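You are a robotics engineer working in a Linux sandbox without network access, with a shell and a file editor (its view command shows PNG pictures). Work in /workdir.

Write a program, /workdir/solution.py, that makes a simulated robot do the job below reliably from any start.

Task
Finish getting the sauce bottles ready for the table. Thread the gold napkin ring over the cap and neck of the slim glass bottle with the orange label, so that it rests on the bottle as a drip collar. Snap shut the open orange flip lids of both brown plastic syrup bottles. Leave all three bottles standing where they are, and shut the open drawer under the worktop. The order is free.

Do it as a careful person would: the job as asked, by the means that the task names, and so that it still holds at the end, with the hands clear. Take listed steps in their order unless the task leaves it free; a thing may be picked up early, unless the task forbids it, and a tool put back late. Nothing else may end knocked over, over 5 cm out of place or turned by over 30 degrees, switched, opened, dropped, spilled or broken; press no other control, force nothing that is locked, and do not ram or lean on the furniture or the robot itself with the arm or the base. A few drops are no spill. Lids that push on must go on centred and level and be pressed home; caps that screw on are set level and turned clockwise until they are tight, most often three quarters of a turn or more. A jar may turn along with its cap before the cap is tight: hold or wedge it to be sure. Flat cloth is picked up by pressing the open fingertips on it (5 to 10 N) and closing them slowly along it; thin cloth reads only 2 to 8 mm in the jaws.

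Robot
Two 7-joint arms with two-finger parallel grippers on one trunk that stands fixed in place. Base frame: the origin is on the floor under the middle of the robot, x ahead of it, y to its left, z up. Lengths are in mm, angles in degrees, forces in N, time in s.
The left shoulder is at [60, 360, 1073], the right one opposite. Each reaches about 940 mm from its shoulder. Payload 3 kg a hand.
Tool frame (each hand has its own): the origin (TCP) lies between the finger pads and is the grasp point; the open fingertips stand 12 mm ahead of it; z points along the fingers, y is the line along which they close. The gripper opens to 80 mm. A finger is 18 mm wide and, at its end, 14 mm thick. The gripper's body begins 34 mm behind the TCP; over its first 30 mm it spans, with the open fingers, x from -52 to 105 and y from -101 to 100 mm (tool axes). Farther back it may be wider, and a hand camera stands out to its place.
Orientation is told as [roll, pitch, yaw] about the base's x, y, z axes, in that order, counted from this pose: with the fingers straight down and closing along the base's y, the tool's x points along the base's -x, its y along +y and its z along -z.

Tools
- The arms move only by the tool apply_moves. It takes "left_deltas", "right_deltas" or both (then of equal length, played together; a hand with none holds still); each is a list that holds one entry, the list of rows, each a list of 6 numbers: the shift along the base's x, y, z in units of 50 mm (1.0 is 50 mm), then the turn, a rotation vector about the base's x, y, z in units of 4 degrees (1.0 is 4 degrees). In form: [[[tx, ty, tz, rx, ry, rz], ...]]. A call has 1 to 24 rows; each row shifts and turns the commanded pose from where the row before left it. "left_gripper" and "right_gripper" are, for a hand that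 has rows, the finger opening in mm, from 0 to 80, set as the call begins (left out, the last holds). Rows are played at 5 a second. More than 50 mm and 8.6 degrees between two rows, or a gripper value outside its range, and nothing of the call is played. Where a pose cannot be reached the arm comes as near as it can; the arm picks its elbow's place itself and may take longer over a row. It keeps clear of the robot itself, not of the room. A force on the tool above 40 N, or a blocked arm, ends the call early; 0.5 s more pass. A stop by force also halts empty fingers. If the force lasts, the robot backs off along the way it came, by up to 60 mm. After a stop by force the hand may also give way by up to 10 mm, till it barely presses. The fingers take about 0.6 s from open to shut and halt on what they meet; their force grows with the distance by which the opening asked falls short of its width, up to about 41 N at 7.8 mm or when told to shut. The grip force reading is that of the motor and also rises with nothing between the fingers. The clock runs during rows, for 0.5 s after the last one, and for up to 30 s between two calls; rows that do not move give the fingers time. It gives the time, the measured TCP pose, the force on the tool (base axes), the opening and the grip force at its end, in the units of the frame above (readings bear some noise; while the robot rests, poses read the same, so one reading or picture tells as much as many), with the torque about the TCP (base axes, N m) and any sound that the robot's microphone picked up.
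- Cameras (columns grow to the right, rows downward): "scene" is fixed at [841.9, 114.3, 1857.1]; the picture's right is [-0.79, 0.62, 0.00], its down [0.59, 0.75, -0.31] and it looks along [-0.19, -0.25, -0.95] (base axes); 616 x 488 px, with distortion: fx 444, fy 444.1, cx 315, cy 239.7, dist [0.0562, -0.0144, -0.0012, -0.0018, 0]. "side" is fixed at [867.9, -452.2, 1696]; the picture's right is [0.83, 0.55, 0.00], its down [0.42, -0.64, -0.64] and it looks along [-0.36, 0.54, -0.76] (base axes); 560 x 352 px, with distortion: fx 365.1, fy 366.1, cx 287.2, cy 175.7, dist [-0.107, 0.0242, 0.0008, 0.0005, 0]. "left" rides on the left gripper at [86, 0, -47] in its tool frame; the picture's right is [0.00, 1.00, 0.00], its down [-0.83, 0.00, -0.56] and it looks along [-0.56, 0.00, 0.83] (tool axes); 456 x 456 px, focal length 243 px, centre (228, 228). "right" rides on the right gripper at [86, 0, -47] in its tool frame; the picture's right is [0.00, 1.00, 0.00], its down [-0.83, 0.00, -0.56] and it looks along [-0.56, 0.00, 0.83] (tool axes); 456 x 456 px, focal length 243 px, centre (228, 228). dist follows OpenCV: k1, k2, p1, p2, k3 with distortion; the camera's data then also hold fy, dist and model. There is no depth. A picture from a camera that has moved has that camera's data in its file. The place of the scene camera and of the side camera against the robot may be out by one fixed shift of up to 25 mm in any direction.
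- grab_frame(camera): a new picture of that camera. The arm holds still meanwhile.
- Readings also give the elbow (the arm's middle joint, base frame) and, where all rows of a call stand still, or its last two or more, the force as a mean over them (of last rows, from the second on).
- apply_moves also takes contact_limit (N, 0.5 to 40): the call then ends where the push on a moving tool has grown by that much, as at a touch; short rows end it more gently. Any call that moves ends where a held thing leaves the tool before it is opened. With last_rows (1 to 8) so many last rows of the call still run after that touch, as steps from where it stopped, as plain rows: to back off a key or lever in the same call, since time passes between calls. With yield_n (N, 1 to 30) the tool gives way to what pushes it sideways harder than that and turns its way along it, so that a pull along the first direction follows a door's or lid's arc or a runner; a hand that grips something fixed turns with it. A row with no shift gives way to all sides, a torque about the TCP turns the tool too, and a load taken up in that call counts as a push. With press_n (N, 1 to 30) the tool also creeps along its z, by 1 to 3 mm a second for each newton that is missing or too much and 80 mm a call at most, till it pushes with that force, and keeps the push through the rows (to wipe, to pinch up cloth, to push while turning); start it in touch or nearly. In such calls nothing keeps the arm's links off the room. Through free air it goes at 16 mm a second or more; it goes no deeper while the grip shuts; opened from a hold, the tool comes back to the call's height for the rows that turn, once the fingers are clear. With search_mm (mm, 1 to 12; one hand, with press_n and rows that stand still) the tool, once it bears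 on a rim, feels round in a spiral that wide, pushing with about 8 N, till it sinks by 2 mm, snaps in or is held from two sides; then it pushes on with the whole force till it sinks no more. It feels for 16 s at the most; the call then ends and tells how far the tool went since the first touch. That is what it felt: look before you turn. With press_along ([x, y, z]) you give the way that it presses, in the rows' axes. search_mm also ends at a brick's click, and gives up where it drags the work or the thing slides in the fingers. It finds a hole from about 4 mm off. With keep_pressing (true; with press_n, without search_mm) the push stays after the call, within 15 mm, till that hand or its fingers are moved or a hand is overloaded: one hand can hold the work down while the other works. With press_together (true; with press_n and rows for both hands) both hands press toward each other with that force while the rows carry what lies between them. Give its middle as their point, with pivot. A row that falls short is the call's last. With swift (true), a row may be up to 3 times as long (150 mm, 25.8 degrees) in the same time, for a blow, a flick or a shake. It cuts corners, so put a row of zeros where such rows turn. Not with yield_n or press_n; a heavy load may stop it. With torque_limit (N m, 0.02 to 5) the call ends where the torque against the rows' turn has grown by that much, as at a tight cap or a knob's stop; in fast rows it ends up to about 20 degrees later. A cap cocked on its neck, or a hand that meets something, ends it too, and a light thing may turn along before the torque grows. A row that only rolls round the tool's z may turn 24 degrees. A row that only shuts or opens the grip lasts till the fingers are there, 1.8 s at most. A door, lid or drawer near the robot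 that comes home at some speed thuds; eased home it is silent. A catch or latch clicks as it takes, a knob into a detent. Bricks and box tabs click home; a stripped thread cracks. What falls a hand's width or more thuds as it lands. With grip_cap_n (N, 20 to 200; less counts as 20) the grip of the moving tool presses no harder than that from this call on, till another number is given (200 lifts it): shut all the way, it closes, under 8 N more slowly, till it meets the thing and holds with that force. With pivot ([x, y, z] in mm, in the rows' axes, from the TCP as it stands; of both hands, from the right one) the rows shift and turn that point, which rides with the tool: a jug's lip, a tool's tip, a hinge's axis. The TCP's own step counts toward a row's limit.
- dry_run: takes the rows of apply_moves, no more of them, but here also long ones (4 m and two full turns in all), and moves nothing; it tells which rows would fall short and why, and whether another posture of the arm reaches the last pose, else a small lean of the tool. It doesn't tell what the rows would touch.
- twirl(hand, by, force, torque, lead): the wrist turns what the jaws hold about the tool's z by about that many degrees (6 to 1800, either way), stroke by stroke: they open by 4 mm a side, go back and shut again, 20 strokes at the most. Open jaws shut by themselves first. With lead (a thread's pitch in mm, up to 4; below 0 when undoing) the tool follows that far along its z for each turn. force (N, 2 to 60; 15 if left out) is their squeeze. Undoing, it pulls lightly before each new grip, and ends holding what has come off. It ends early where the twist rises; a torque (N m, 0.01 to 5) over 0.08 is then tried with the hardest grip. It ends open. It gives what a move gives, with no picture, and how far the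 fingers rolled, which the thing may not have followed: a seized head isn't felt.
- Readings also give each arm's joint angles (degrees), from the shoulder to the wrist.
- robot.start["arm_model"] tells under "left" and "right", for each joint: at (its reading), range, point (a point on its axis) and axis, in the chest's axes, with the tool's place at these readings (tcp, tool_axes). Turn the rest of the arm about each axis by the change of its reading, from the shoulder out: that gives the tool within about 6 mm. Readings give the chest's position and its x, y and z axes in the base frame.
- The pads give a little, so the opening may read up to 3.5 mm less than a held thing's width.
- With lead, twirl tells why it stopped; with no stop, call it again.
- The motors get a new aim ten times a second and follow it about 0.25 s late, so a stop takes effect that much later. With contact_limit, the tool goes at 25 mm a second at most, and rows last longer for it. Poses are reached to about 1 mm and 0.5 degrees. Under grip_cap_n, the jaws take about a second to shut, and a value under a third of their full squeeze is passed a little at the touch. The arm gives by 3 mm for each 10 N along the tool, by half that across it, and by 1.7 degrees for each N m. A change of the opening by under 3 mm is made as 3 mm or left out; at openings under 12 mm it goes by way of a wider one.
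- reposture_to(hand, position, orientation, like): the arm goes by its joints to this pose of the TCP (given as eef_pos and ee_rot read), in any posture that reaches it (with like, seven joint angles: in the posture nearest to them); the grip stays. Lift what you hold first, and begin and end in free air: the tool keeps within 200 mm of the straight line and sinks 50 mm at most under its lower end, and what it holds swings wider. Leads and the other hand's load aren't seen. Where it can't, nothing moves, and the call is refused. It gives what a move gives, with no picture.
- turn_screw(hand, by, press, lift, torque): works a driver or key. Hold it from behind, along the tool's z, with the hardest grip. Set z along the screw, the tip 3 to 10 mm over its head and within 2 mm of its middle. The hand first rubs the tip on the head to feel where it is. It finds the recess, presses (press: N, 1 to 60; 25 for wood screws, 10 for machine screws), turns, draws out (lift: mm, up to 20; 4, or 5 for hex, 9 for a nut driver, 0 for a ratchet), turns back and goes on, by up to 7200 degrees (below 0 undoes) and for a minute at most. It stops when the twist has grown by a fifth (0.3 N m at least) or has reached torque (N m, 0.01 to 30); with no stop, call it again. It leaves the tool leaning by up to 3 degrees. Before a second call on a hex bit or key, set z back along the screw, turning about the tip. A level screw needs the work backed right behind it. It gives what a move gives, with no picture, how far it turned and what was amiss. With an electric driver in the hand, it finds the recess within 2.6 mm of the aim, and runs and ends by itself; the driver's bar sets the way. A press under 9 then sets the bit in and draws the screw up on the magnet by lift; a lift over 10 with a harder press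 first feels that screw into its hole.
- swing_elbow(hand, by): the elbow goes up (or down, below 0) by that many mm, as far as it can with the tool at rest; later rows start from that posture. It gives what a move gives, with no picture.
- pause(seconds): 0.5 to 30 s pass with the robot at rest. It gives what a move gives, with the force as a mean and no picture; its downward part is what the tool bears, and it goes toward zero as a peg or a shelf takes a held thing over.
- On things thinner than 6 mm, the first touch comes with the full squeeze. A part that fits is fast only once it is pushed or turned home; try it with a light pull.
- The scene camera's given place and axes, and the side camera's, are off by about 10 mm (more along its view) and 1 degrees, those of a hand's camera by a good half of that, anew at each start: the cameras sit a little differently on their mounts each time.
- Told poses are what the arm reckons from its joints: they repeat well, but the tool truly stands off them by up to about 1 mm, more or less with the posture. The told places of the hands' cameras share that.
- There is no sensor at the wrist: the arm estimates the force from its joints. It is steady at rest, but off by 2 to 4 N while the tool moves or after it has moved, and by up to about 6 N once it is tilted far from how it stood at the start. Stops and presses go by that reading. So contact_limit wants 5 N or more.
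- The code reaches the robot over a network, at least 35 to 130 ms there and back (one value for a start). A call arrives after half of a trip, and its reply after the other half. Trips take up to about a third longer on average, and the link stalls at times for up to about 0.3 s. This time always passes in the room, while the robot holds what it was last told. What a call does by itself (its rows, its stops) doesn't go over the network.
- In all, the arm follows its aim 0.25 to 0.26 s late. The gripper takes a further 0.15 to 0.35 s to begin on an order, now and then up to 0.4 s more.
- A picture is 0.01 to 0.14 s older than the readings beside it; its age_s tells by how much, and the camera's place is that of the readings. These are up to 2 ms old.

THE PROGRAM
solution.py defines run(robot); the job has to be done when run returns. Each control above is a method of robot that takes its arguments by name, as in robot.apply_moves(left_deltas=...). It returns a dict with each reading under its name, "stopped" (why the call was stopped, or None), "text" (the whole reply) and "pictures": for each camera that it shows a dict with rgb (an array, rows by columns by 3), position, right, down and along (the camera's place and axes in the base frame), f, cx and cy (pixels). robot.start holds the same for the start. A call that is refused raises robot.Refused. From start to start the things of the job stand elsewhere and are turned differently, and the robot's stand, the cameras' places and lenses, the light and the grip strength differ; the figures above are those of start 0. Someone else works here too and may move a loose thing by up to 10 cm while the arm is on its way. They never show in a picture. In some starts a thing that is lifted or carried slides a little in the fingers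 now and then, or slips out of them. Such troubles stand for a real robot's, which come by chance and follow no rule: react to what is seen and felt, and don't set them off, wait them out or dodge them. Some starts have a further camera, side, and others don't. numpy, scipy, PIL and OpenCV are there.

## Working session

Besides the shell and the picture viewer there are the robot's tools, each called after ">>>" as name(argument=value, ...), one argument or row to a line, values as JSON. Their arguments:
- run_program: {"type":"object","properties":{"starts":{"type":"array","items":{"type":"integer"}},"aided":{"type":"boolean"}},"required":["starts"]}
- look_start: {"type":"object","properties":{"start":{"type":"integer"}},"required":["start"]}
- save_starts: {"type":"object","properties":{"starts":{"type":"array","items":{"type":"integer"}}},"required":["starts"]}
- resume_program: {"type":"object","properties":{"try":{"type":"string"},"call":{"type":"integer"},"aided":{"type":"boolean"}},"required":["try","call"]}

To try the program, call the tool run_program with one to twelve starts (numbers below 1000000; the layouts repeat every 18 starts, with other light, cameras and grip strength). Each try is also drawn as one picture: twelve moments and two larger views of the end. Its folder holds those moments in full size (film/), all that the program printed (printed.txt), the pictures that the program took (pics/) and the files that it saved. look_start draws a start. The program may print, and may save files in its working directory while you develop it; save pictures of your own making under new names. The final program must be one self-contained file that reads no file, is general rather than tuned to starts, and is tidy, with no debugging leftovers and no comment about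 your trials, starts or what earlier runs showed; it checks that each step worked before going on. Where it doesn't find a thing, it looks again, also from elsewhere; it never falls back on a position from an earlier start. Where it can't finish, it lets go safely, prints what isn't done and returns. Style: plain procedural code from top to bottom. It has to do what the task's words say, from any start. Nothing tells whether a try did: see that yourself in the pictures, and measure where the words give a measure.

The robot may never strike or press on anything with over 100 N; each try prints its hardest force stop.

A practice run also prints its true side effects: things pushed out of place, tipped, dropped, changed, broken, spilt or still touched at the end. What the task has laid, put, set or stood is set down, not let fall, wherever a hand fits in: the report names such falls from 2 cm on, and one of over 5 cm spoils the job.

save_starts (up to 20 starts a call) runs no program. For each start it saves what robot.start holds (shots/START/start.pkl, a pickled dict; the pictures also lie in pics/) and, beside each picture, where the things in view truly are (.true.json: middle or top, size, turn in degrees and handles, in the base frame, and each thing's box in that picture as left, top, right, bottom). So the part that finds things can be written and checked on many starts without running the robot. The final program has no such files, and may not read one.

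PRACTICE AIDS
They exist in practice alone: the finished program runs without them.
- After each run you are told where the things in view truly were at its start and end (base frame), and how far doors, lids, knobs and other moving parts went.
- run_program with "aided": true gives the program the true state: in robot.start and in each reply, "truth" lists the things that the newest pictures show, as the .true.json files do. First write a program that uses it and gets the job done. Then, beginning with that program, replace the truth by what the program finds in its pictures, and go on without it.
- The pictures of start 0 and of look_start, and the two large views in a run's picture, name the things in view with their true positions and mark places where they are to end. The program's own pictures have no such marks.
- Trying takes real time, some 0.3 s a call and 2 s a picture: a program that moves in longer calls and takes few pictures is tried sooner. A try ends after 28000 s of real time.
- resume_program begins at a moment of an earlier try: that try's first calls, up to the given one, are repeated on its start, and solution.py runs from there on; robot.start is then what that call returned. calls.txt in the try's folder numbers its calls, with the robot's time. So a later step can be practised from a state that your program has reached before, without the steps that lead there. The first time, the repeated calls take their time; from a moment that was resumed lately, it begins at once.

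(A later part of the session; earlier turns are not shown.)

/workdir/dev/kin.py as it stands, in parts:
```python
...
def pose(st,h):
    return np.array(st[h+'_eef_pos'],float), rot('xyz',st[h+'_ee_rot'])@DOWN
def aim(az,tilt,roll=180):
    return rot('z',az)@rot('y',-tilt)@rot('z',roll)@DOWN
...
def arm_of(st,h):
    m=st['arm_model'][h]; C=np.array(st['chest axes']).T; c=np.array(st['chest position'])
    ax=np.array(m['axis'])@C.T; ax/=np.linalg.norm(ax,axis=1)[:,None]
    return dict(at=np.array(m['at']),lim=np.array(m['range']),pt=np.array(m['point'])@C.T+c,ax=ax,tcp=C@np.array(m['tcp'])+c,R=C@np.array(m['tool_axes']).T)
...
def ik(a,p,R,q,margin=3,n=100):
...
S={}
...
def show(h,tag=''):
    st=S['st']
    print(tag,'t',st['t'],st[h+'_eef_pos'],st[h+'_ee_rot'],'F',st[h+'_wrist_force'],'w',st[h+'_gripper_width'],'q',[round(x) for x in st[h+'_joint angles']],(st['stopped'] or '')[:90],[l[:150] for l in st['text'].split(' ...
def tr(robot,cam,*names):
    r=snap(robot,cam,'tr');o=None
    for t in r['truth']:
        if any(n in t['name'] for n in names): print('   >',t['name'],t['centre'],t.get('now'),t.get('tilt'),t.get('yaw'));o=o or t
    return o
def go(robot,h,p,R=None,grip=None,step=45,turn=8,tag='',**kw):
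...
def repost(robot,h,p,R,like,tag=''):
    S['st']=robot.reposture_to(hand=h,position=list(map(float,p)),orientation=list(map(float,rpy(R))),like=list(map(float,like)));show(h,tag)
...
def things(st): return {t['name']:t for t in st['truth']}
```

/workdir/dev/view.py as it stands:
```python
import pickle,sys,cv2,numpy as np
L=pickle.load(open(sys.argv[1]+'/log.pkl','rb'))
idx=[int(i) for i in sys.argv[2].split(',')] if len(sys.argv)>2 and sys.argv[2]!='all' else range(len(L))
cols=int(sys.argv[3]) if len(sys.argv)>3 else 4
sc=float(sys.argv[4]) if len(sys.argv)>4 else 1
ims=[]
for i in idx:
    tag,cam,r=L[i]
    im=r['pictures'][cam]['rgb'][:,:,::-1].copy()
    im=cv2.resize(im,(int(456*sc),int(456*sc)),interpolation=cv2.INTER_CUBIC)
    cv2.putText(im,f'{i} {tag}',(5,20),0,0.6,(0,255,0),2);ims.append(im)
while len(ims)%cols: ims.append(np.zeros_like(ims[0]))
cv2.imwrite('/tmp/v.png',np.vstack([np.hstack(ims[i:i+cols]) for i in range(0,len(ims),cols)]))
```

>>> run_program(
  starts=[0],
  aided=true,
)

```text
start 0: the program ran to its end; ended at 66 s after 46 calls; force stops 0; side effects: napkin ring on the floor; picture: runs/004_start0/film.png
truly, at the start (base frame, mm): napkin ring middle [751.0, 254.0, 924.0], turned 160.0 degrees; tangy sauce bottle middle [708.0, 27.0, 1001.0], turned 57.0 degrees; top end drawer middle [703.0, -258.0, 796.0], slid to 140.0 (shut 0.0, open 420.0); maple flavour bottle flip lid middle [820.0, 156.0, 1094.0], turned to 110.0 degrees (shut 0.0, open 150.0); second maple flavour bottle flip lid middle [830.0, -224.0, 1094.0], turned to 110.0 degrees (shut 0.0, open 150.0); lid middle [708.0, 27.0, 1087.0], turned 57.0 degrees; maple flavour bottle middle [820.0, 185.0, 993.0], turned 180.0 degrees
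truly, at the end (base frame, mm): napkin ring middle [199.0, 970.0, 14.0], turned -47.0 degrees; tangy sauce bottle middle [708.0, 27.0, 1001.0], turned 57.0 degrees; top end drawer middle [807.0, -258.0, 796.0], slid to 36.6 (shut 0.0, open 420.0); maple flavour bottle flip lid middle [820.0, 156.0, 1094.0], turned to 110.0 degrees (shut 0.0, open 150.0); second maple flavour bottle flip lid middle [830.0, -224.0, 1094.0], turned to 110.0 degrees (shut 0.0, open 150.0); lid middle [708.0, 27.0, 1087.0], turned 57.0 degrees; maple flavour bottle middle [820.0, 185.0, 993.0], turned 180.0 degrees; maple flavour bottle middle [830.0, -195.0, 993.0], turned 180.0 degrees
truly, parts that move: top end drawer slides from 0 (shut) to 420 (open) mm: 140 at the start, 36.6 to 140 on the way, 36.6 at the end; maple flavour bottle flip lid turns from 0 (shut) to 150 (open) degrees: 110 at the start, 110 to 110 on the way, 110 at the end; second maple flavour bottle flip lid turns from 0 (shut) to 150 (open) degrees: 110 at the start, 110 to 110 on the way, 110 at the end; third end drawer slides from 0 (shut) to 420 (open) mm: 0 at the start, 0 to 0 on the way, 0 at the end; second end drawer slides from 0 (shut) to 420 (open) mm: 0 at the start, 0 to 0 on the way, 0 at the end; blender speed dial turns from 0 (shut) to 120 (open) degrees: 0 at the start, 0 to 0 on the way, 0 at the end; hob plus key slides from 0 (shut) to 2 (open) mm: -0 at the start, -0 to -0 on the way, -0 at the end; hob minus key slides from 0 (shut) to 2 (open) mm: -0 at the start, -0 to -0 on the way, -0 at the end
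0.1 q [1, 34, 0, 122, -1, -32, -179]  
table 65 t 48.2 [757.6, 339.7, 928.6] [0.0, 56.3, 178.1] F [-1.4, 1.2, 1.8] w 80.1 q [-1, 34, 3, 122, 2, -32, -183] stopped in row 8 (left hand): the force on the tool changed by as much as was asked; the c 
 t 49.9 [752.0, 300.5, 999.6] [0.3, 45.0, 175.1] F [-2.1, 0.2, 1.6] w 80.1 q [4, 21, 1, 122, 2, -8, -182]  
   > napkin ring [749.0, 241.0, 924.0] None 0 160.0
 t 51.1 [748.8, 240.7, 980.1] [-0.1, 45.2, 174.9] F [-1.2, 0.9, 2.0] w 80.1 q [23, 24, -13, 121, 5, -10, -177]  
   > napkin ring [749.0, 241.0, 924.0] None 0 160.0
down t 54.5 [748.6, 240.9, 929.7] [-0.1, 45.2, 174.9] F [-0.7, 0.7, 1.4] w 80.1 q [21, 30, -10, 121, 4, -15, -175]  
   > napkin ring [749.0, 241.0, 924.0] None 0 160.0
grip t 56.2 [748.2, 240.7, 929.2] [-0.3, 44.9, 174.7] F [-0.6, 1.0, 1.1] w 44.0 q [21, 30, -11, 120, 4, -15, -175]  
   > napkin ring [749.0, 241.0, 924.0] None 0 160.0
 t 57.2 [749.6, 241.2, 979.8] [0.2, 44.7, 175.1] F [-0.9, 0.4, 0.5] w 44.0 q [22, 24, -12, 121, 2, -9, -175]  
   > napkin ring [750.0, 241.0, 974.0] None 0 160.0
 t 58.8 [729.0, 260.6, 1174.0] [0.2, 45.0, 175.2] F [-0.9, 0.7, -0.2] w 44.0 q [35, 3, -27, 118, -5, 14, -172]  
 t 60.0 [718.5, 141.5, 1172.0] [-0.4, 45.2, 164.8] F [-1.6, 1.5, 1.7] w 6.6 q [38, 6, -20, 115, -4, 14, -173] stopped in row 4 (left hand): the held thing left the tool; the commanded pose is now the  ['heard: thud']
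   > napkin ring [640.0, 391.0, 938.0] None 145 -25.0
 t 61.4 [707.6, 26.0, 1124.7] [-0.4, 44.9, 155.0] F [-1.5, -0.6, 0.9] w 0.0 q [39, 14, -12, 110, 1, 10, -178]  ['heard: thud']
   > napkin ring [458.0, 690.0, 120.0] None 51 -164.0
thread t 63.0 [707.2, 26.3, 1111.6] [-0.3, 45.3, 155.1] F [-1.1, 0.9, 2.1] w 0.0 q [38, 15, -11, 111, 1, 8, -177] stopped in row 1 (left hand): the force on the tool changed by as much as was asked; the c 
   > napkin ring [199.0, 970.0, 14.0] None 0 -47.0
   > tangy sauce bottle [708.0, 27.0, 1002.0] None 0 57.0
   > napkin ring [199.0, 970.0, 14.0] None 0 -47.0
   > napkin ring [199.0, 970.0, 14.0] None 0 -47.0
open t 64.5 [707.6, 27.1, 1111.4] [0.2, 45.2, 155.4] F [-1.1, 0.0, 0.8] w 69.7 q [37, 15, -10, 111, 2, 8, -178]  
   > napkin ring [199.0, 970.0, 14.0] None 0 -47.0
   > tangy sauce bottle [708.0, 27.0, 1001.0] None 0 57.0
 t 65.8 [643.5, 56.9, 1181.6] [0.0, 44.6, 154.8] F [-0.1, -0.1, 1.0] w 69.7 q [39, -1, -12, 121, -6, 15, -173]  
   > napkin ring [199.0, 970.0, 14.0] None 0 -47.0
   > tangy sauce bottle [708.0, 27.0, 1001.0] None 0 57.0
```

```bash
cd /workdir; d=$(ls -d runs/* | tail -1); cut -c1-230 $d/printed.txt | head -48; python3 dev/view.py $d 0,1,3,6,7,9,10,11,12,13,14,15 4 0.85
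```

```text
 t 2.4 [429.3, -256.8, 950.9] [0.0, -20.1, 0.0] F [0.4, -2.2, 1.1] w 0.0 q [4, -23, 14, 170, -3, 13, 21]  
 t 4.9 [430.9, -258.6, 819.3] [0.0, -20.0, -0.1] F [0.8, -2.1, 1.6] w 0.0 q [-113, -18, 125, 166, -30, -18, 47]  
   > top end drawer [703.0, -258.0, 796.0] 140.0 None None
   > third end drawer [841.0, -258.0, 645.0] 0.0 None None
push t 10.9 [562.1, -259.1, 819.7] [0.0, -20.0, -0.1] F [-0.4, -1.0, 1.2] w 0.0 q [-157, -22, 164, 144, -30, -5, 40]  
   > top end drawer [807.0, -258.0, 796.0] 36.6 None None
   > third end drawer [841.0, -258.0, 645.0] 0.0 None None
   > second end drawer [841.0, -258.0, 483.0] 0.0 None None
   > top end drawer [807.0, -258.0, 796.0] 36.6 None None
   > third end drawer [841.0, -258.0, 645.0] 0.0 None None
   > second end drawer [841.0, -258.0, 483.0] 0.0 None None
 t 12.0 [480.8, -258.1, 820.1] [0.1, -20.1, -0.1] F [2.2, -3.5, -0.6] w 0.0 q [-132, -18, 142, 158, -26, -14, 41]  
   > top end drawer [807.0, -258.0, 796.0] 36.6 None None
   > third end drawer [841.0, -258.0, 645.0] 0.0 None None
 t 14.8 [448.8, -350.6, 1298.4] [-0.2, 0.1, 0.1] F [1.5, -0.8, 0.1] w 0.0 q [-127, 36, 146, 112, -20, 99, 22]  
flip t 20.2 [750.5, 319.8, 1199.8] [0.1, 45.0, 175.2] F [-1.6, -0.8, 0.5] w 80.1 q [-3, 4, 7, 113, 2, 18, -184]  
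 t 21.8 [751.1, 340.2, 990.8] [0.2, 45.1, 177.6] F [-1.0, 0.8, 0.0] w 80.1 q [-2, 21, 2, 123, -4, -9, -178]  
 t 22.6 [751.6, 339.6, 959.3] [-0.2, 44.7, 178.2] F [-2.2, 1.0, 0.9] w 80.1 q [2, 25, -2, 123, -3, -12, -177]  
table 45 t 27.2 [751.2, 340.1, 925.4] [-0.1, 44.7, 178.3] F [-1.2, -0.5, 2.1] w 80.1 q [3, 29, -2, 122, -4, -16, -176] stopped in row 20 (left hand): the force on the tool changed by as much as was asked; the  
 t 28.2 [751.0, 338.9, 989.3] [-0.1, 54.9, 177.7] F [-0.8, 0.6, 0.7] w 80.1 q [4, 25, -4, 125, -5, -25, -175]  
 t 29.1 [751.3, 340.5, 960.6] [-0.4, 55.5, 177.8] F [-1.6, 0.6, 0.8] w 80.1 q [6, 29, -5, 124, -4, -29, -175]  
table 55 t 33.6 [751.0, 341.0, 927.3] [-0.3, 55.3, 177.9] F [-2.9, 1.6, 1.2] w 80.1 q [4, 33, -4, 123, -3, -32, -177] stopped in row 20 (left hand): the force on the tool changed by as much as was asked; the  
 t 34.5 [750.8, 340.2, 989.6] [0.3, 60.0, 178.5] F [-1.4, 0.7, 1.0] w 80.1 q [5, 27, -5, 125, -3, -32, -176]  
 t 35.3 [752.2, 339.5, 980.3] [-0.3, 59.7, 177.9] F [-2.5, 0.5, 0.6] w 80.1 q [1, 28, 1, 125, 0, -33, -181]  
table 60 t 44.5 [757.7, 339.1, 928.4] [0.0, 56.4, 178.1] F [-1.5, 1.0, 2.4] w 80.1 q [2, 34, 0, 122, 0, -33, -180] stopped in row 17 (left hand): the force on the tool changed by as much as was asked; the  
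 t 45.3 [758.4, 340.1, 933.6] [0.5, 56.8, 178.6] F [-2.3, 0.7, -0.1] w 80.1 q [1, 34, 0, 122, -1, -33, -179]  
 t 46.0 [758.5, 339.8, 935.0] [0.5, 56.8, 178.6] F [-2.1, 1.2, -0.3] w 80.1 q [1, 34, 0, 122, -1, -32, -179]  
table 65 t 48.2 [757.6, 339.7, 928.6] [0.0, 56.3, 178.1] F [-1.4, 1.2, 1.8] w 80.1 q [-1, 34, 3, 122, 2, -32, -183] stopped in row 8 (left hand): the force on the tool changed by as much as was asked; the c 
 t 49.9 [752.0, 300.5, 999.6] [0.3, 45.0, 175.1] F [-2.1, 0.2, 1.6] w 80.1 q [4, 21, 1, 122, 2, -8, -182]  
   > napkin ring [749.0, 241.0, 924.0] None 0 160.0
 t 51.1 [748.8, 240.7, 980.1] [-0.1, 45.2, 174.9] F [-1.2, 0.9, 2.0] w 80.1 q [23, 24, -13, 121, 5, -10, -177]  
   > napkin ring [749.0, 241.0, 924.0] None 0 160.0
down t 54.5 [748.6, 240.9, 929.7] [-0.1, 45.2, 174.9] F [-0.7, 0.7, 1.4] w 80.1 q [21, 30, -10, 121, 4, -15, -175]  
   > napkin ring [749.0, 241.0, 924.0] None 0 160.0
grip t 56.2 [748.2, 240.7, 929.2] [-0.3, 44.9, 174.7] F [-0.6, 1.0, 1.1] w 44.0 q [21, 30, -11, 120, 4, -15, -175]  
   > napkin ring [749.0, 241.0, 924.0] None 0 160.0
 t 57.2 [749.6, 241.2, 979.8] [0.2, 44.7, 175.1] F [-0.9, 0.4, 0.5] w 44.0 q [22, 24, -12, 121, 2, -9, -175]  
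   > napkin ring [750.0, 241.0, 974.0] None 0 160.0
 t 58.8 [729.0, 260.6, 1174.0] [0.2, 45.0, 175.2] F [-0.9, 0.7, -0.2] w 44.0 q [35, 3, -27, 118, -5, 14, -172]  
 t 60.0 [718.5, 141.5, 1172.0] [-0.4, 45.2, 164.8] F [-1.6, 1.5, 1.7] w 6.6 q [38, 6, -20, 115, -4, 14, -173] stopped in row 4 (left hand): the held thing left the tool; the commanded pose is now the  ['heard: thud']
   > napkin ring [640.0, 391.0, 938.0] None 145 -25.0
 t 61.4 [707.6, 26.0, 1124.7] [-0.4, 44.9, 155.0] F [-1.5, -0.6, 0.9] w 0.0 q [39, 14, -12, 110, 1, 10, -178]  ['heard: thud']
   > napkin ring [458.0, 690.0, 120.0] None 51 -164.0
thread t 63.0 [707.2, 26.3, 1111.6] [-0.3, 45.3, 155.1] F [-1.1, 0.9, 2.1] w 0.0 q [38, 15, -11, 111, 1, 8, -177] stopped in row 1 (left hand): the force on the tool changed by as much as was asked; the c 
   > napkin ring [199.0, 970.0, 14.0] None 0 -47.0
   > tangy sauce bottle [708.0, 27.0, 1002.0] None 0 57.0
   > napkin ring [199.0, 970.0, 14.0] None 0 -47.0
   > napkin ring [199.0, 970.0, 14.0] None 0 -47.0
```

View /tmp/v.png

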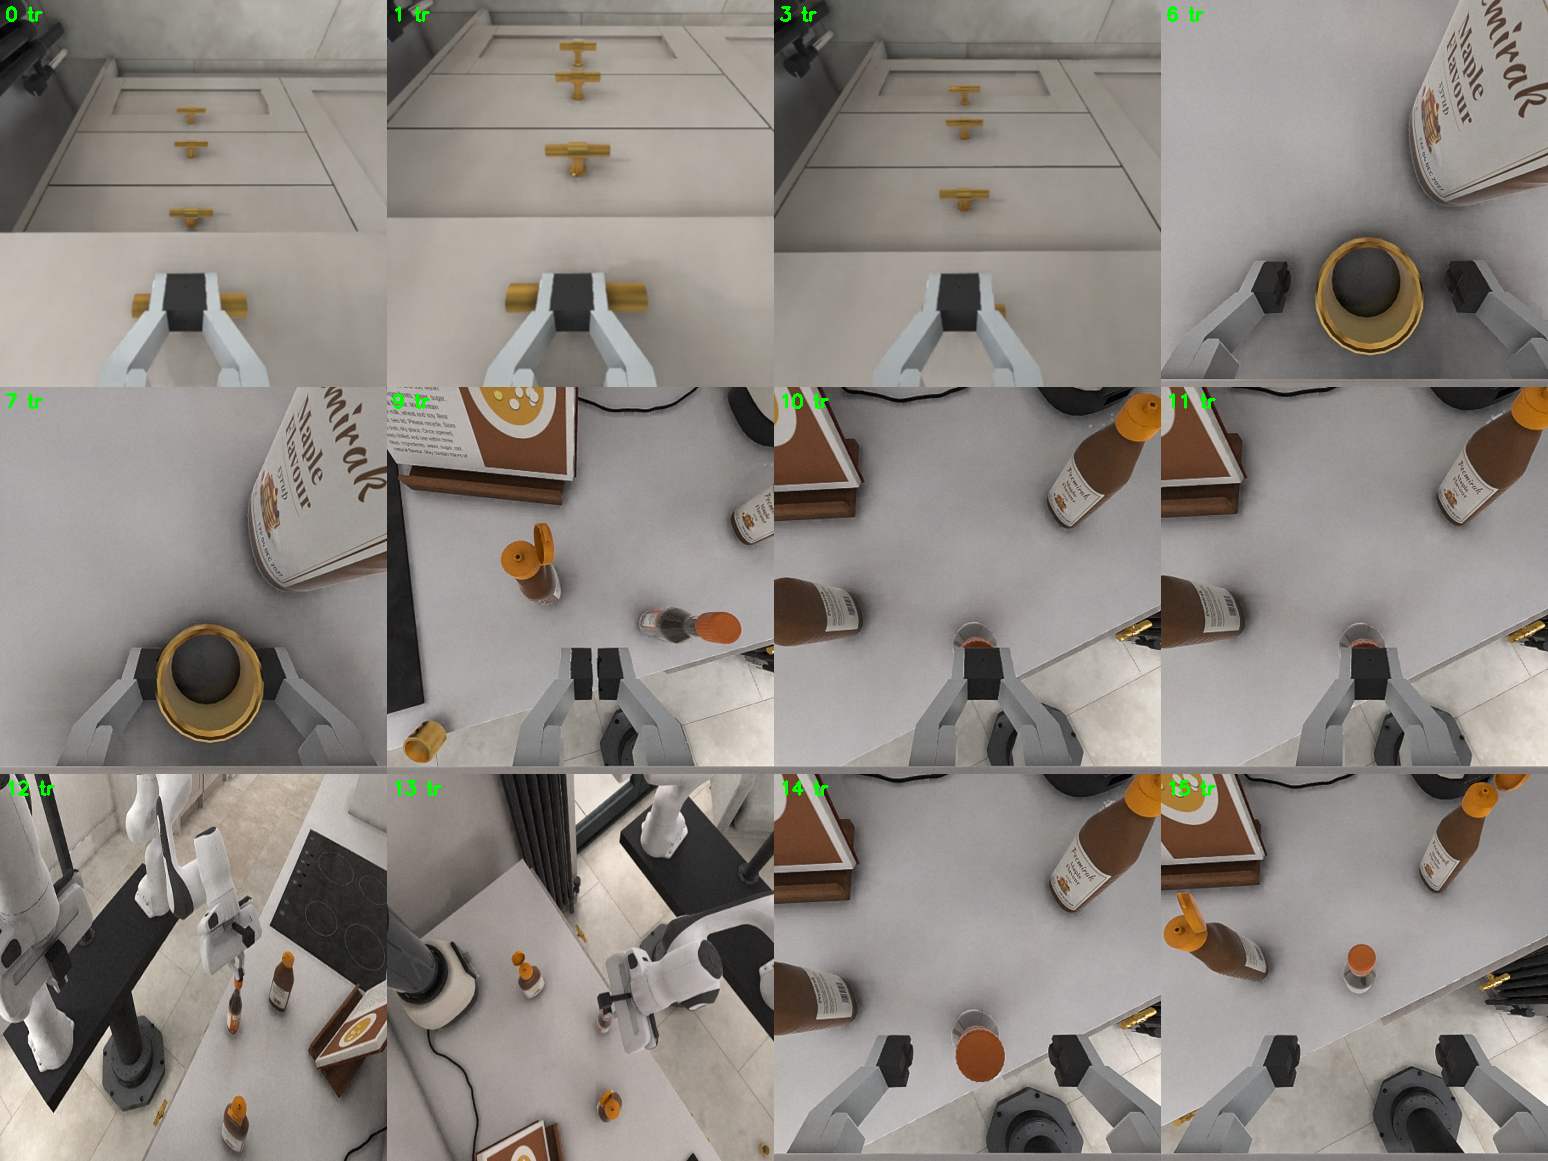

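```bash
cd /workdir; sed -n 1,8p runs/004_start0/calls.txt; sed -n 32,40p runs/004_start0/calls.txt; cd dev; cat > e4.py <<'EOF'
def run(robot):
    st=S['st']=robot.start;T=things(st)
    g=np.array(T['tangy sauce bottle']['centre']);c=np.array(T['napkin ring']['centre'])
    h='left' if g[1]>0 else 'right';a=arm_of(st,h);sh=a['pt'][0]
    az=lambda p:np.degrees(np.arctan2(p[1]-sh[1],p[0]-sh[0]))
    R=aim(az(c),45);p=np.array([c[0],c[1],1200.])
    q,e=ik(a,p,R,[10,0,0,90,0,45,-180])
    repost(robot,h,p,R,q,'flip')
    c=np.array(tr(robot,h,'ring')['centre'])
    go(robot,h,c+[0,0,56],R)
    c=np.array(tr(robot,h,'ring')['centre'])
    go(robot,h,c+[0,0,5],R,contact_limit=8,tag='down',step=20);tr(robot,h,'ring')
    S['st']=robot.apply_moves(**{h+'_deltas':[[[0,0,0,0,0,0]]],h+'_gripper':0});show(h,'grip');tr(robot,h,'ring');print(S['st'][h+'_gripper_force'])
    go(robot,h,c+[0,0,56],R);tr(robot,h,'ring')
    go(robot,h,c+[0,0,250],R);tr(robot,h,'ring')
    R=aim(az(g),45)
    go(robot,h,[g[0],g[1],1170],R);tr(robot,h,'ring')
    if S['st']['stopped']: return
    go(robot,h,[g[0],g[1],1125],R);tr(robot,h,'ring')
    go(robot,h,[g[0],g[1],1000],R,contact_limit=6,tag='thread',step=10);tr(robot,h,'ring','tangy');tr(robot,'side','ring');tr(robot,'scene','ring')
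    print(S['st']['text'])
    S['st']=robot.apply_moves(**{h+'_deltas':[[[0,0,0,0,0,0]]],h+'_gripper':70});show(h,'open');tr(robot,h,'ring','tangy')
    p,_=pose(S['st'],h)
    go(robot,h,p-100*R[:,2],R);tr(robot,h,'ring','tangy')
EOF
cat kin.py e4.py > ../solution.py
```

```text
1 2.4 s apply_moves
2 4.9 s apply_moves
3 4.9 s grab_frame
4 10.9 s apply_moves
5 11.0 s grab_frame
6 11.1 s grab_frame
7 12.0 s apply_moves
8 12.1 s grab_frame
32 57.2 s apply_moves
33 57.2 s grab_frame
34 58.8 s apply_moves
35 60.0 s apply_moves
36 60.0 s grab_frame
37 61.4 s apply_moves
38 61.4 s grab_frame
39 63.0 s apply_moves
40 63.0 s grab_frame
```

>>> run_program(
  starts=[15,16,17],
  aided=true,
)

```text
start 15: the program ran to its end; ended at 24 s after 24 calls; force stops 0; side effects: none; picture: runs/005_start15/film.png
truly, at the start (base frame, mm): napkin ring middle [682.0, 292.0, 924.0], turned 79.0 degrees; tangy sauce bottle middle [747.0, 119.0, 1001.0], turned 75.0 degrees; top end drawer middle [703.0, -158.0, 796.0], slid to 140.0 (shut 0.0, open 420.0); maple flavour bottle flip lid middle [820.0, 256.0, 1094.0], turned to 110.0 degrees (shut 0.0, open 150.0); second maple flavour bottle flip lid middle [830.0, -124.0, 1094.0], turned to 110.0 degrees (shut 0.0, open 150.0); lid middle [747.0, 119.0, 1087.0], turned 75.0 degrees; maple flavour bottle middle [830.0, -95.0, 993.0], turned 180.0 degrees; maple flavour bottle middle [820.0, 285.0, 993.0], turned 180.0 degrees
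truly, at the end (base frame, mm): napkin ring middle [747.0, 119.0, 1032.0], turned 65.0 degrees; tangy sauce bottle middle [747.0, 119.0, 1001.0], turned 75.0 degrees; top end drawer middle [703.0, -158.0, 796.0], slid to 140.0 (shut 0.0, open 420.0); maple flavour bottle flip lid middle [820.0, 256.0, 1094.0], turned to 110.0 degrees (shut 0.0, open 150.0); second maple flavour bottle flip lid middle [830.0, -124.0, 1094.0], turned to 110.0 degrees (shut 0.0, open 150.0); lid middle [747.0, 119.0, 1087.0], turned 75.0 degrees; maple flavour bottle middle [820.0, 285.0, 993.0], turned 180.0 degrees; maple flavour bottle middle [830.0, -95.0, 993.0], turned 180.0 degrees; coaster middle [615.0, -136.0, 806.0], turned -90.0 degrees; coaster middle [615.0, -136.0, 799.0], turned -90.0 degrees; coaster middle [615.0, -136.0, 792.0], turned -90.0 degrees; coaster middle [615.0, -136.0, 785.0], turned -90.0 degrees
truly, parts that move: top end drawer slides from 0 (shut) to 420 (open) mm: 140 at the start, 140 to 140 on the way, 140 at the end; maple flavour bottle flip lid turns from 0 (shut) to 150 (open) degrees: 110 at the start, 110 to 110 on the way, 110 at the end; second maple flavour bottle flip lid turns from 0 (shut) to 150 (open) degrees: 110 at the start, 110 to 110 on the way, 110 at the end; hob plus key slides from 0 (shut) to 2 (open) mm: -0 at the start, -0 to -0 on the way, -0 at the end; right pan cupboard door turns from 0 (shut) to 100 (open) degrees: 0 at the start, 0 to 0 on the way, 0 at the end; blender speed dial turns from 0 (shut) to 120 (open) degrees: 0 at the start, 0 to 0 on the way, 0 at the end
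 
   > napkin ring [682.0, 293.0, 924.0] None 0 78.0
26.9
 t 12.2 [682.4, 292.3, 979.6] [-0.1, 45.0, 174.0] F [-0.8, 0.0, -3.8] w 45.6 q [9, 14, -4, 136, -3, -16, -177]  
   > napkin ring [682.0, 292.0, 975.0] None 0 79.0
 t 13.8 [681.5, 291.5, 1174.4] [-0.1, 45.1, 173.7] F [-0.2, 0.0, -2.9] w 45.6 q [7, -6, 0, 129, 0, 12, -180]  
   > napkin ring [682.0, 292.0, 1170.0] None 0 78.0
 t 15.5 [747.7, 119.0, 1170.6] [0.4, 45.1, 160.7] F [-1.3, 1.0, -1.5] w 45.6 q [13, 12, 6, 107, -2, 16, -179]  
   > napkin ring [748.0, 119.0, 1165.0] None 0 65.0
 t 16.5 [746.3, 119.0, 1124.5] [-0.3, 45.0, 160.2] F [-0.3, 1.6, -3.5] w 45.6 q [14, 14, 6, 111, -4, 10, -177]  
   > napkin ring [747.0, 119.0, 1120.0] None 0 65.0
thread t 21.0 [746.9, 118.9, 1036.7] [0.2, 45.0, 160.9] F [-0.8, -0.1, -1.5] w 45.6 q [16, 21, 3, 114, -9, 0, -173] stopped in row 10 (left hand): the force on the tool changed by as much as was asked; the  
   > napkin ring [747.0, 119.0, 1032.0] None 0 65.0
   > tangy sauce bottle [747.0, 119.0, 1002.0] None 0 75.0
   > napkin ring [747.0, 119.0, 1032.0] None 0 65.0
   > napkin ring [747.0, 119.0, 1032.0] None 0 65.0
t: 21.0
left_eef_pos: [746.9, 118.9, 1036.7]
left_ee_rot: [0.2, 45.0, 160.9]
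left_wrist_force: [-0.8, -0.1, -1.5]
left_ft_torque: [-0.08, -0.33, 0.08]
left_gripper_width: 45.6
left_gripper_force: 26.8
left_joint angles: [15.6, 21.4, 2.8, 114.1, -8.6, -0.4, -172.7]
left_elbow: [243.9, 304.1, 1337.0]
right_eef_pos: [559.1, -175.5, 1293.6]
right_ee_rot: [-0.1, 0.0, -0.1]
right_wrist_force: [2.5, 1.3, 0.8]
right_ft_torque: [-0.03, 0.21, -0.04]
right_gripper_width: 80.0
right_gripper_force: 0.1
right_joint angles: [14.8, -2.9, 5.3, 89.0, 0.2, 93.9, 20.2]
right_elbow: [122.2, -336.0, 1393.2]
left joints allow a turn about the tool's z of: [80.0, -350.0]
chest position: [0.1, 0.2, 1073.1]
chest axes: [[1.0, 0.0, 0.0], [0.0, 1.0, 0.0], [0.0, 0.0, 1.0]]
stopped in row 10 (left hand): the force on the tool changed by as much as was asked; the commanded pose now lies on the row's line, as far along as the tool got
open t 22.5 [746.9, 119.0, 1036.6] [0.2, 45.0, 161.0] F [-0.7, 0.5, -1.9] w 70.4 q [16, 21, 3, 114, -9, 0, -173]  
   > napkin ring [747.0, 119.0, 1032.0] None 0 65.0
   > tangy sauce bottle [747.0, 119.0, 1001.0] None 0 75.0
 t 23.7 [680.2, 142.9, 1106.4] [0.2, 45.0, 161.0] F [0.5, 0.7, -3.2] w 70.4 q [9, 4, 10, 127, -4, 4, -177]  
   > napkin ring [747.0, 119.0, 1032.0] None 0 65.0
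   > tangy sauce bottle [747.0, 119.0, 1001.0] None 0 75.0

start 16: the program ran to its end; ended at 26 s after 24 calls; force stops 0; side effects: none; picture: runs/005_start16/film.png
truly, at the start (base frame, mm): napkin ring middle [729.0, 120.0, 924.0], turned 37.0 degrees; tangy sauce bottle middle [871.0, -27.0, 1001.0], turned 83.0 degrees; top end drawer middle [703.0, -258.0, 796.0], slid to 140.0 (shut 0.0, open 420.0); maple flavour bottle flip lid middle [820.0, 156.0, 1094.0], turned to 110.0 degrees (shut 0.0, open 150.0); second maple flavour bottle flip lid middle [830.0, -224.0, 1094.0], turned to 110.0 degrees (shut 0.0, open 150.0); maple flavour bottle middle [830.0, -195.0, 993.0], turned 180.0 degrees; lid middle [871.0, -27.0, 1087.0], turned 83.0 degrees; maple flavour bottle middle [820.0, 185.0, 993.0], turned 180.0 degrees; blender lid middle [1065.0, -370.0, 1339.0], turned -90.0 degrees; blender speed dial middle [953.0, -370.0, 985.0], turned to 0.0 degrees (shut 0.0, open 120.0)
truly, at the end (base frame, mm): napkin ring middle [871.0, -28.0, 1032.0], turned 25.0 degrees; tangy sauce bottle middle [871.0, -27.0, 1002.0], turned 84.0 degrees; top end drawer middle [703.0, -258.0, 796.0], slid to 140.0 (shut 0.0, open 420.0); maple flavour bottle flip lid middle [820.0, 156.0, 1094.0], turned to 110.0 degrees (shut 0.0, open 150.0); second maple flavour bottle flip lid middle [830.0, -224.0, 1094.0], turned to 110.0 degrees (shut 0.0, open 150.0); lid middle [871.0, -27.0, 1088.0], turned 84.0 degrees; maple flavour bottle middle [830.0, -195.0, 993.0], turned 180.0 degrees; maple flavour bottle middle [820.0, 185.0, 993.0], turned 180.0 degrees; blender speed dial middle [953.0, -370.0, 985.0], turned to 0.0 degrees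 (shut 0.0, open 120.0); coaster middle [615.0, -236.0, 806.0], turned -90.0 degrees; coaster middle [615.0, -236.0, 799.0], turned -90.0 degrees; blender base cord middle [1172.0, -88.0, 929.0]; coaster middle [615.0, -236.0, 792.0], turned -90.0 degrees; open cookbook middle [1111.0, 224.0, 1046.0], turned -112.0 degrees; coaster middle [615.0, -236.0, 785.0], turned -90.0 degrees; blender jug middle [1065.0, -397.0, 1190.0], turned -90.0 degrees
truly, parts that move: top end drawer slides from 0 (shut) to 420 (open) mm: 140 at the start, 140 to 140 on the way, 140 at the end; maple flavour bottle flip lid turns from 0 (shut) to 150 (open) degrees: 110 at the start, 110 to 110 on the way, 110 at the end; second maple flavour bottle flip lid turns from 0 (shut) to 150 (open) degrees: 110 at the start, 110 to 110 on the way, 110 at the end; blender speed dial turns from 0 (shut) to 120 (open) degrees: 0 at the start, 0 to 0 on the way, 0 at the end; hob plus key slides from 0 (shut) to 2 (open) mm: -0 at the start, -0 to -0 on the way, -0 at the end; hob minus key slides from 0 (shut) to 2 (open) mm: -0 at the start, -0 to -0 on the way, -0 at the end; right pan cupboard door turns from 0 (shut) to 100 (open) degrees: 0 at the start, 0 to 0 on the way, 0 at the end
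napkin ring [682.0, 75.0, 924.0] None 0 38.0
30.2
 t 13.7 [683.9, 76.3, 979.3] [-0.3, 44.8, -144.5] F [2.9, 2.4, -0.1] w 46.0 q [27, 32, 5, 106, -24, -3, -161]  
   > napkin ring [682.0, 75.0, 975.0] None 1 38.0
 t 15.3 [684.5, 75.9, 1174.1] [0.1, 45.2, -144.2] F [1.0, 1.3, -2.0] w 46.0 q [16, 18, 20, 99, -13, 20, -172]  
   > napkin ring [683.0, 75.0, 1169.0] None 1 38.0
 t 17.0 [869.6, -27.1, 1171.1] [-0.2, 45.2, -158.0] F [0.2, 0.2, -0.2] w 46.0 q [15, 43, 13, 59, -13, 34, -174]  
   > napkin ring [868.0, -27.0, 1166.0] None 1 25.0
 t 18.0 [871.6, -27.0, 1124.6] [0.5, 44.9, -157.5] F [3.0, 1.7, 0.6] w 45.8 q [15, 44, 12, 63, -14, 28, -173]  
   > napkin ring [870.0, -27.0, 1120.0] None 0 25.0
thread t 22.7 [872.1, -27.2, 1036.3] [-0.1, 45.0, -158.0] F [2.8, 1.4, -0.2] w 45.8 q [14, 49, 11, 69, -17, 19, -170] stopped in row 11 (right hand): the force on the tool changed by as much as was asked; the 
   > napkin ring [870.0, -27.0, 1032.0] None 1 25.0
   > tangy sauce bottle [870.0, -27.0, 1002.0] None 0 84.0
   > napkin ring [870.0, -27.0, 1032.0] None 1 25.0
   > napkin ring [870.0, -27.0, 1032.0] None 1 25.0
t: 22.7
left_eef_pos: [533.6, 240.0, 1320.7]
left_ee_rot: [0.0, 0.0, 0.0]
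left_wrist_force: [1.0, -0.4, 0.9]
left_ft_torque: [0.12, 0.01, -0.06]
left_gripper_width: 80.1
left_gripper_force: 0.0
left_joint angles: [6.3, -9.4, 6.9, 92.2, 1.1, 97.2, 13.3]
left_elbow: [88.0, 347.0, 1398.2]
right_eef_pos: [872.1, -27.2, 1036.3]
right_ee_rot: [-0.1, 45.0, -158.0]
right_wrist_force: [2.8, 1.4, -0.2]
right_ft_torque: [-0.29, 0.35, -0.19]
right_gripper_width: 45.8
right_gripper_force: 29.4
right_joint angles: [14.4, 48.7, 10.8, 68.8, -16.9, 18.6, -170.0]
right_elbow: [338.0, -273.1, 1220.9]
right joints allow a turn about the tool's z of: [330.0, -50.0]
chest position: [-0.1, 0.1, 1072.9]
chest axes: [[1.0, 0.0, 0.0], [0.0, 1.0, 0.0], [0.0, 0.0, 1.0]]
stopped in row 11 (right hand): the force on the tool changed by as much as was asked; the commanded pose now lies on the row's line, as far along as the tool got
open t 24.2 [872.0, -27.1, 1036.2] [-0.1, 45.0, -158.0] F [2.2, 1.7, -0.6] w 69.7 q [14, 49, 11, 69, -17, 19, -170]  
   > napkin ring [871.0, -28.0, 1032.0] None 1 25.0
   > tangy sauce bottle [871.0, -27.0, 1002.0] None 0 84.0
 t 25.6 [806.8, -53.5, 1107.1] [-0.1, 45.1, -157.5] F [2.1, 0.8, -1.2] w 69.7 q [10, 30, 14, 91, -16, 16, -169]  
   > napkin ring [871.0, -28.0, 1032.0] None 1 25.0
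   > tangy sauce bottle [871.0, -27.0, 1002.0] None 0 84.0

start 17: the program ran to its end; ended at 19 s after 24 calls; force stops 2, the hardest at 58 N; side effects: none; picture: runs/005_start17/film.png
truly, at the start (base frame, mm): napkin ring middle [684.0, 13.0, 924.0], turned -10.0 degrees; tangy sauce bottle middle [686.0, -83.0, 1001.0], turned 70.0 degrees; top end drawer middle [703.0, -258.0, 796.0], slid to 140.0 (shut 0.0, open 420.0); maple flavour bottle flip lid middle [820.0, 156.0, 1094.0], turned to 110.0 degrees (shut 0.0, open 150.0); second maple flavour bottle flip lid middle [830.0, -224.0, 1094.0], turned to 110.0 degrees (shut 0.0, open 150.0); lid middle [686.0, -83.0, 1087.0], turned 70.0 degrees; maple flavour bottle middle [820.0, 185.0, 993.0], turned 180.0 degrees; maple flavour bottle middle [830.0, -195.0, 993.0], turned 180.0 degrees
truly, at the end (base frame, mm): napkin ring middle [684.0, 13.0, 924.0], turned -10.0 degrees; tangy sauce bottle middle [686.0, -83.0, 1001.0], turned 70.0 degrees; top end drawer middle [703.0, -258.0, 796.0], slid to 140.0 (shut 0.0, open 420.0); maple flavour bottle flip lid middle [820.0, 156.0, 1094.0], turned to 110.0 degrees (shut 0.0, open 150.0); second maple flavour bottle flip lid middle [830.0, -224.0, 1094.0], turned to 110.0 degrees (shut 0.0, open 150.0); lid middle [686.0, -83.0, 1087.0], turned 70.0 degrees; maple flavour bottle middle [830.0, -195.0, 993.0], turned 180.0 degrees; maple flavour bottle middle [820.0, 185.0, 993.0], turned 180.0 degrees; coaster middle [615.0, -236.0, 806.0], turned -90.0 degrees; coaster middle [615.0, -236.0, 799.0], turned -90.0 degrees; coaster middle [615.0, -236.0, 792.0], turned -90.0 degrees; coaster middle [615.0, -236.0, 785.0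], turned -90.0 degrees; coaster middle [617.0, -357.0, 806.0], turned -85.0 degrees
truly, parts that move: top end drawer slides from 0 (shut) to 420 (open) mm: 140 at the start, 140 to 140 on the way, 140 at the end; maple flavour bottle flip lid turns from 0 (shut) to 150 (open) degrees: 110 at the start, 110 to 110 on the way, 110 at the end; second maple flavour bottle flip lid turns from 0 (shut) to 150 (open) degrees: 110 at the start, 110 to 110 on the way, 110 at the end; blender speed dial turns from 0 (shut) to 120 (open) degrees: 0 at the start, 0 to 0 on the way, 0 at the end
4, -149.3] F [1.5, 0.7, -2.0] w 0.0 q [17, 11, 15, 108, -7, 16, -175]  ['stops so far: 2, the hardest at 58 N']
   > napkin ring [684.0, 13.0, 924.0] None 0 -10.0
 t 13.2 [686.2, -84.1, 1169.9] [-0.8, 45.1, -156.6] F [0.0, 1.5, 0.2] w 0.0 q [10, 4, 14, 117, -1, 14, -180]  ['stops so far: 2, the hardest at 58 N']
   > napkin ring [684.0, 13.0, 924.0] None 0 -10.0
 t 14.0 [685.4, -81.9, 1125.7] [0.3, 45.0, -156.3] F [0.3, 1.2, 1.0] w 0.0 q [12, 7, 12, 120, -8, 8, -173]  ['stops so far: 2, the hardest at 58 N']
   > napkin ring [684.0, 13.0, 924.0] None 0 -10.0
thread t 15.8 [685.5, -82.7, 1111.2] [0.2, 45.2, -156.4] F [1.9, 1.6, 1.1] w 0.0 q [12, 8, 11, 121, -10, 6, -172] stopped in row 3 (right hand): the force on the tool changed by as much as was asked; the  ['stops so far: 2, the hardest at 58 N']
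   > napkin ring [684.0, 13.0, 924.0] None 0 -10.0
   > tangy sauce bottle [686.0, -83.0, 1002.0] None 0 70.0
   > napkin ring [684.0, 13.0, 924.0] None 0 -10.0
   > napkin ring [684.0, 13.0, 924.0] None 0 -10.0
t: 15.8
left_eef_pos: [618.0, 171.3, 1268.1]
left_ee_rot: [0.0, 0.0, 0.0]
left_wrist_force: [-1.3, -0.4, 0.0]
left_ft_torque: [0.01, -0.14, -0.09]
left_gripper_width: 79.9
left_gripper_force: 0.0
left_joint angles: [13.8, 7.2, 5.4, 80.4, -0.7, 92.5, 19.1]
left_elbow: [175.9, 324.2, 1376.0]
right_eef_pos: [685.5, -82.7, 1111.2]
right_ee_rot: [0.2, 45.2, -156.4]
right_wrist_force: [1.9, 1.6, 1.1]
right_ft_torque: [-0.2, 0.12, -0.02]
right_gripper_width: 0.0
right_gripper_force: 0.0
right_joint angles: [11.8, 8.3, 11.3, 121.1, -9.7, 5.7, -171.9]
right_elbow: [180.1, -318.0, 1374.0]
right joints allow a turn about the tool's z of: [340.0, -80.0]
chest position: [0.0, -0.1, 1073.0]
chest axes: [[1.0, 0.0, 0.0], [0.0, 1.0, 0.0], [0.0, 0.0, 1.0]]
stops so far: 2, the hardest at 58 N
stopped in row 3 (right hand): the force on the tool changed by as much as was asked; the commanded pose now lies on the row's line, as far along as the tool got
open t 17.5 [685.5, -82.8, 1111.2] [0.2, 45.1, -156.4] F [2.0, 1.4, 0.3] w 69.9 q [12, 8, 11, 121, -10, 6, -172]  ['stops so far: 2, the hardest at 58 N']
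   > napkin ring [684.0, 13.0, 924.0] None 0 -10.0
   > tangy sauce bottle [686.0, -83.0, 1001.0] None 0 70.0
 t 18.9 [620.7, -111.2, 1181.6] [-0.1, 44.8, -156.0] F [1.3, 0.9, 0.0] w 69.9 q [10, -9, 14, 130, 7, 14, -185]  ['stops so far: 2, the hardest at 58 N']
   > napkin ring [684.0, 13.0, 924.0] None 0 -10.0
   > tangy sauce bottle [686.0, -83.0, 1001.0] None 0 70.0
```

```bash
cd /workdir/dev; cat > e5.py <<'EOF'
def dry(robot,h,poses):
    p0,R0=pose(S['st'],h);rows=[]
    for p,R in poses:
        rows.append(list(map(float,np.r_[(np.array(p)-p0)/50,np.degrees(Rot.from_matrix(R@R0.T).as_rotvec())/4])));p0,R0=np.array(p,float),R
    return robot.dry_run(**{h+'_deltas':[rows]})['text']
def run(robot):
    out=open('out.txt','w')
    st=S['st']=robot.start;h='left';a=arm_of(st,h)
    R=aim(0,45);p=np.array([560,360,1250.])
    q,e=ik(a,p,R,[0,0,0,90,0,45,-180])
    repost(robot,h,p,R,q,'flip')
    t0=time.time()
    for r in (430,520,620,720,820,880):
      for tilt in (35,45,55):
        line=''
        for dz in range(-75,76,15):
            R=aim(dz,tilt)
            t=dry(robot,h,[([60+r,360,1200],R),([60+r,360,929],R)])
            line+='.' if 'every row' in t else 'X'
            if 'every row' not in t: last=t
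        print(r,tilt,line,file=out)
    print(last,file=out)
    for tilt in (45,50,55,60,65,70):
        for r in range(905,950,3):
            t=dry(robot,h,[([860,360,1200],aim(0,tilt)),([60+r,360,1115],aim(0,tilt))])
            if 'every row' not in t: break
        print(tilt,r,t,file=out)
    print(time.time()-t0,file=out)
    go(robot,h,[900,360,1200],aim(0,58))
    go(robot,h,[960,360,1125],aim(0,58))
    for x in (980,990,995,1000,1005):
        go(robot,h,[x,360,1115],aim(0,58),step=10)
    print(S['st']['text'],file=out)
EOF
sed -i 's/(\[60+r,360,1200\],R),(\[60+r,360,929\],R)/([60+r,360,1200],R),([60+r,360,929],R)/' e5.py; cat kin.py e5.py > ../solution.py
```

```text
(no output)
```

>>> run_program(
  starts=[4],
)

```text
start 4: the program ran to its end; ended at 30 s after 277 calls; force stops 0; side effects: none; picture: runs/006_start4/film.png
truly, at the start (base frame, mm): napkin ring middle [693.0, -118.0, 924.0], turned 82.0 degrees; tangy sauce bottle middle [774.0, 218.0, 1001.0], turned -102.0 degrees; top end drawer middle [703.0, -307.0, 796.0], slid to 140.0 (shut 0.0, open 420.0); maple flavour bottle flip lid middle [820.0, 106.0, 1094.0], turned to 110.0 degrees (shut 0.0, open 150.0); second maple flavour bottle flip lid middle [830.0, -274.0, 1094.0], turned to 110.0 degrees (shut 0.0, open 150.0); lid middle [774.0, 218.0, 1087.0], turned -102.0 degrees
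truly, at the end (base frame, mm): napkin ring middle [693.0, -118.0, 924.0], turned 82.0 degrees; tangy sauce bottle middle [774.0, 218.0, 1001.0], turned -102.0 degrees; top end drawer middle [703.0, -307.0, 796.0], slid to 140.0 (shut 0.0, open 420.0); maple flavour bottle flip lid middle [820.0, 106.0, 1094.0], turned to 110.0 degrees (shut 0.0, open 150.0); second maple flavour bottle flip lid middle [830.0, -274.0, 1094.0], turned to 110.0 degrees (shut 0.0, open 150.0); open cookbook middle [1110.0, 175.0, 1046.0], turned -112.0 degrees; cookbook stand middle [1096.0, 180.0, 1029.0], turned -112.0 degrees; lid middle [774.0, 218.0, 1087.0], turned -102.0 degrees; maple flavour bottle middle [820.0, 135.0, 993.0], turned -180.0 degrees; hob plus key middle [715.0, 450.0, 915.0], slid to -0.0 (shut 0.0, open 2.0); hob minus key middle [715.0, 510.0, 915.0], slid to -0.0 (shut 0.0, open 2.0); blender base plug middle [1238.0, 0.0, 1060.0], turned -90.0 degrees; far back ring key middle [715.0, 630.0, 915.0], slid to -0.0 (shut 0.0, open 2.0)
truly, parts that move: top end drawer slides from 0 (shut) to 420 (open) mm: 140 at the start, 140 to 140 on the way, 140 at the end; maple flavour bottle flip lid turns from 0 (shut) to 150 (open) degrees: 110 at the start, 110 to 110 on the way, 110 at the end; second maple flavour bottle flip lid turns from 0 (shut) to 150 (open) degrees: 110 at the start, 110 to 110 on the way, 110 at the end; hob plus key slides from 0 (shut) to 2 (open) mm: -0 at the start, -0 to -0 on the way, -0 at the end; hob minus key slides from 0 (shut) to 2 (open) mm: -0 at the start, -0 to -0 on the way, -0 at the end; far back ring key slides from 0 (shut) to 2 (open) mm: -0 at the start, -0 to -0 on the way, -0 at the end
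flip t 5.3 [559.9, 359.6, 1249.7] [0.4, 45.1, -179.5] F [-0.4, -0.6, 1.4] w 79.9 q [3, -32, -2, 142, -3, 25, -177]  
 t 24.0 [900.1, 360.1, 1199.8] [-0.5, 57.5, 179.7] F [0.0, -0.2, 2.5] w 79.9 q [3, 30, -3, 82, 4, 11, -183]  
 t 25.3 [959.9, 359.8, 1125.4] [-0.4, 58.3, 179.2] F [0.2, 0.3, 0.9] w 79.9 q [1, 48, -1, 64, 3, 10, -183]  
 t 26.5 [979.8, 360.1, 1115.5] [0.2, 58.0, -179.7] F [-0.4, -0.4, 1.4] w 79.9 q [1, 55, -2, 52, 3, 15, -181]  
 t 27.4 [989.7, 360.4, 1115.4] [0.2, 58.0, -179.8] F [-0.7, -0.4, 0.8] w 79.9 q [1, 60, -2, 43, 2, 19, -181]  
 t 28.2 [995.0, 359.8, 1115.2] [0.2, 58.0, -179.8] F [-0.2, -1.0, 2.0] w 79.9 q [1, 64, -2, 36, 2, 22, -181]  
 t 29.1 [997.3, 359.8, 1113.5] [0.2, 58.0, -179.8] F [-0.4, -0.5, 1.1] w 79.9 q [1, 68, -2, 30, 2, 25, -180]  
 t 30.1 [997.3, 359.6, 1114.3] [0.2, 58.0, -179.8] F [0.2, -0.5, 1.0] w 79.9 q [1, 68, -2, 29, 2, 25, -180]
```

```bash
cd /workdir; d=$(ls -d runs/* | tail -1); cut -c1-420 $d/out.txt | grep -v '^right\|^chest'
```

```text
430 35 X..........
430 45 XX.........
430 55 XX.........
520 35 X..........
520 45 X..........
520 55 XX.........
620 35 X..........
620 45 XX.........
620 55 XX.........
720 35 XX.........
720 45 XX.........
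720 55 XX.........
820 35 XXX......XX
820 45 XX........X
820 55 XXX.......X
880 35 XXXXXXXXXXX
880 45 XXXX....XXX
880 55 XXX.....XXX
left hand would fall short: row 1, 2 (row 1: the arm is stretched; short by 59.0 mm and 11.0 degrees; no clear posture reaches the last pose from here)
45 920 left hand would fall short: row 2 (row 2: the arm is stretched; short by 5.0 mm and 0.0 degrees; no clear posture reaches the last pose from here)
50 929 left hand would fall short: row 2 (row 2: the arm is stretched; short by 3.0 mm and 0.0 degrees; no clear posture reaches the last pose from here)
55 938 left hand would fall short: row 2 (row 2: the arm is stretched; short by 5.0 mm and 0.0 degrees; no clear posture reaches the last pose from here)
60 944 left hand would fall short: row 2 (row 2: the arm is stretched; short by 6.0 mm and 0.0 degrees; no clear posture reaches the last pose from here)
65 947 left hand would fall short: row 2 (row 2: the arm is stretched; short by 5.0 mm and 0.0 degrees; no clear posture reaches the last pose from here)
70 947 left hand would fall short: row 2 (row 2: the arm is stretched; short by 4.0 mm and 0.0 degrees; no clear posture reaches the last pose from here)
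46.302775621414185
t: 30.1
left_eef_pos: [997.3, 359.6, 1114.3]
left_ee_rot: [0.2, 58.0, -179.8]
left_wrist_force: [0.2, -0.5, 1.0]
left_ft_torque: [0.22, 0.17, 0.03]
left_gripper_width: 79.9
left_gripper_force: 0.2
left_joint angles: [0.6, 68.0, -1.6, 29.2, 2.0, 24.9, -180.5]
left_elbow: [384.0, 359.0, 1115.1]
left hand out of reach, approached as far as the arm can: row 1 (row 1: the arm is stretched; short by 8.0 mm and 0.0 degrees)
left joints allow a turn about the tool's z of: [30.0, -310.0]
```

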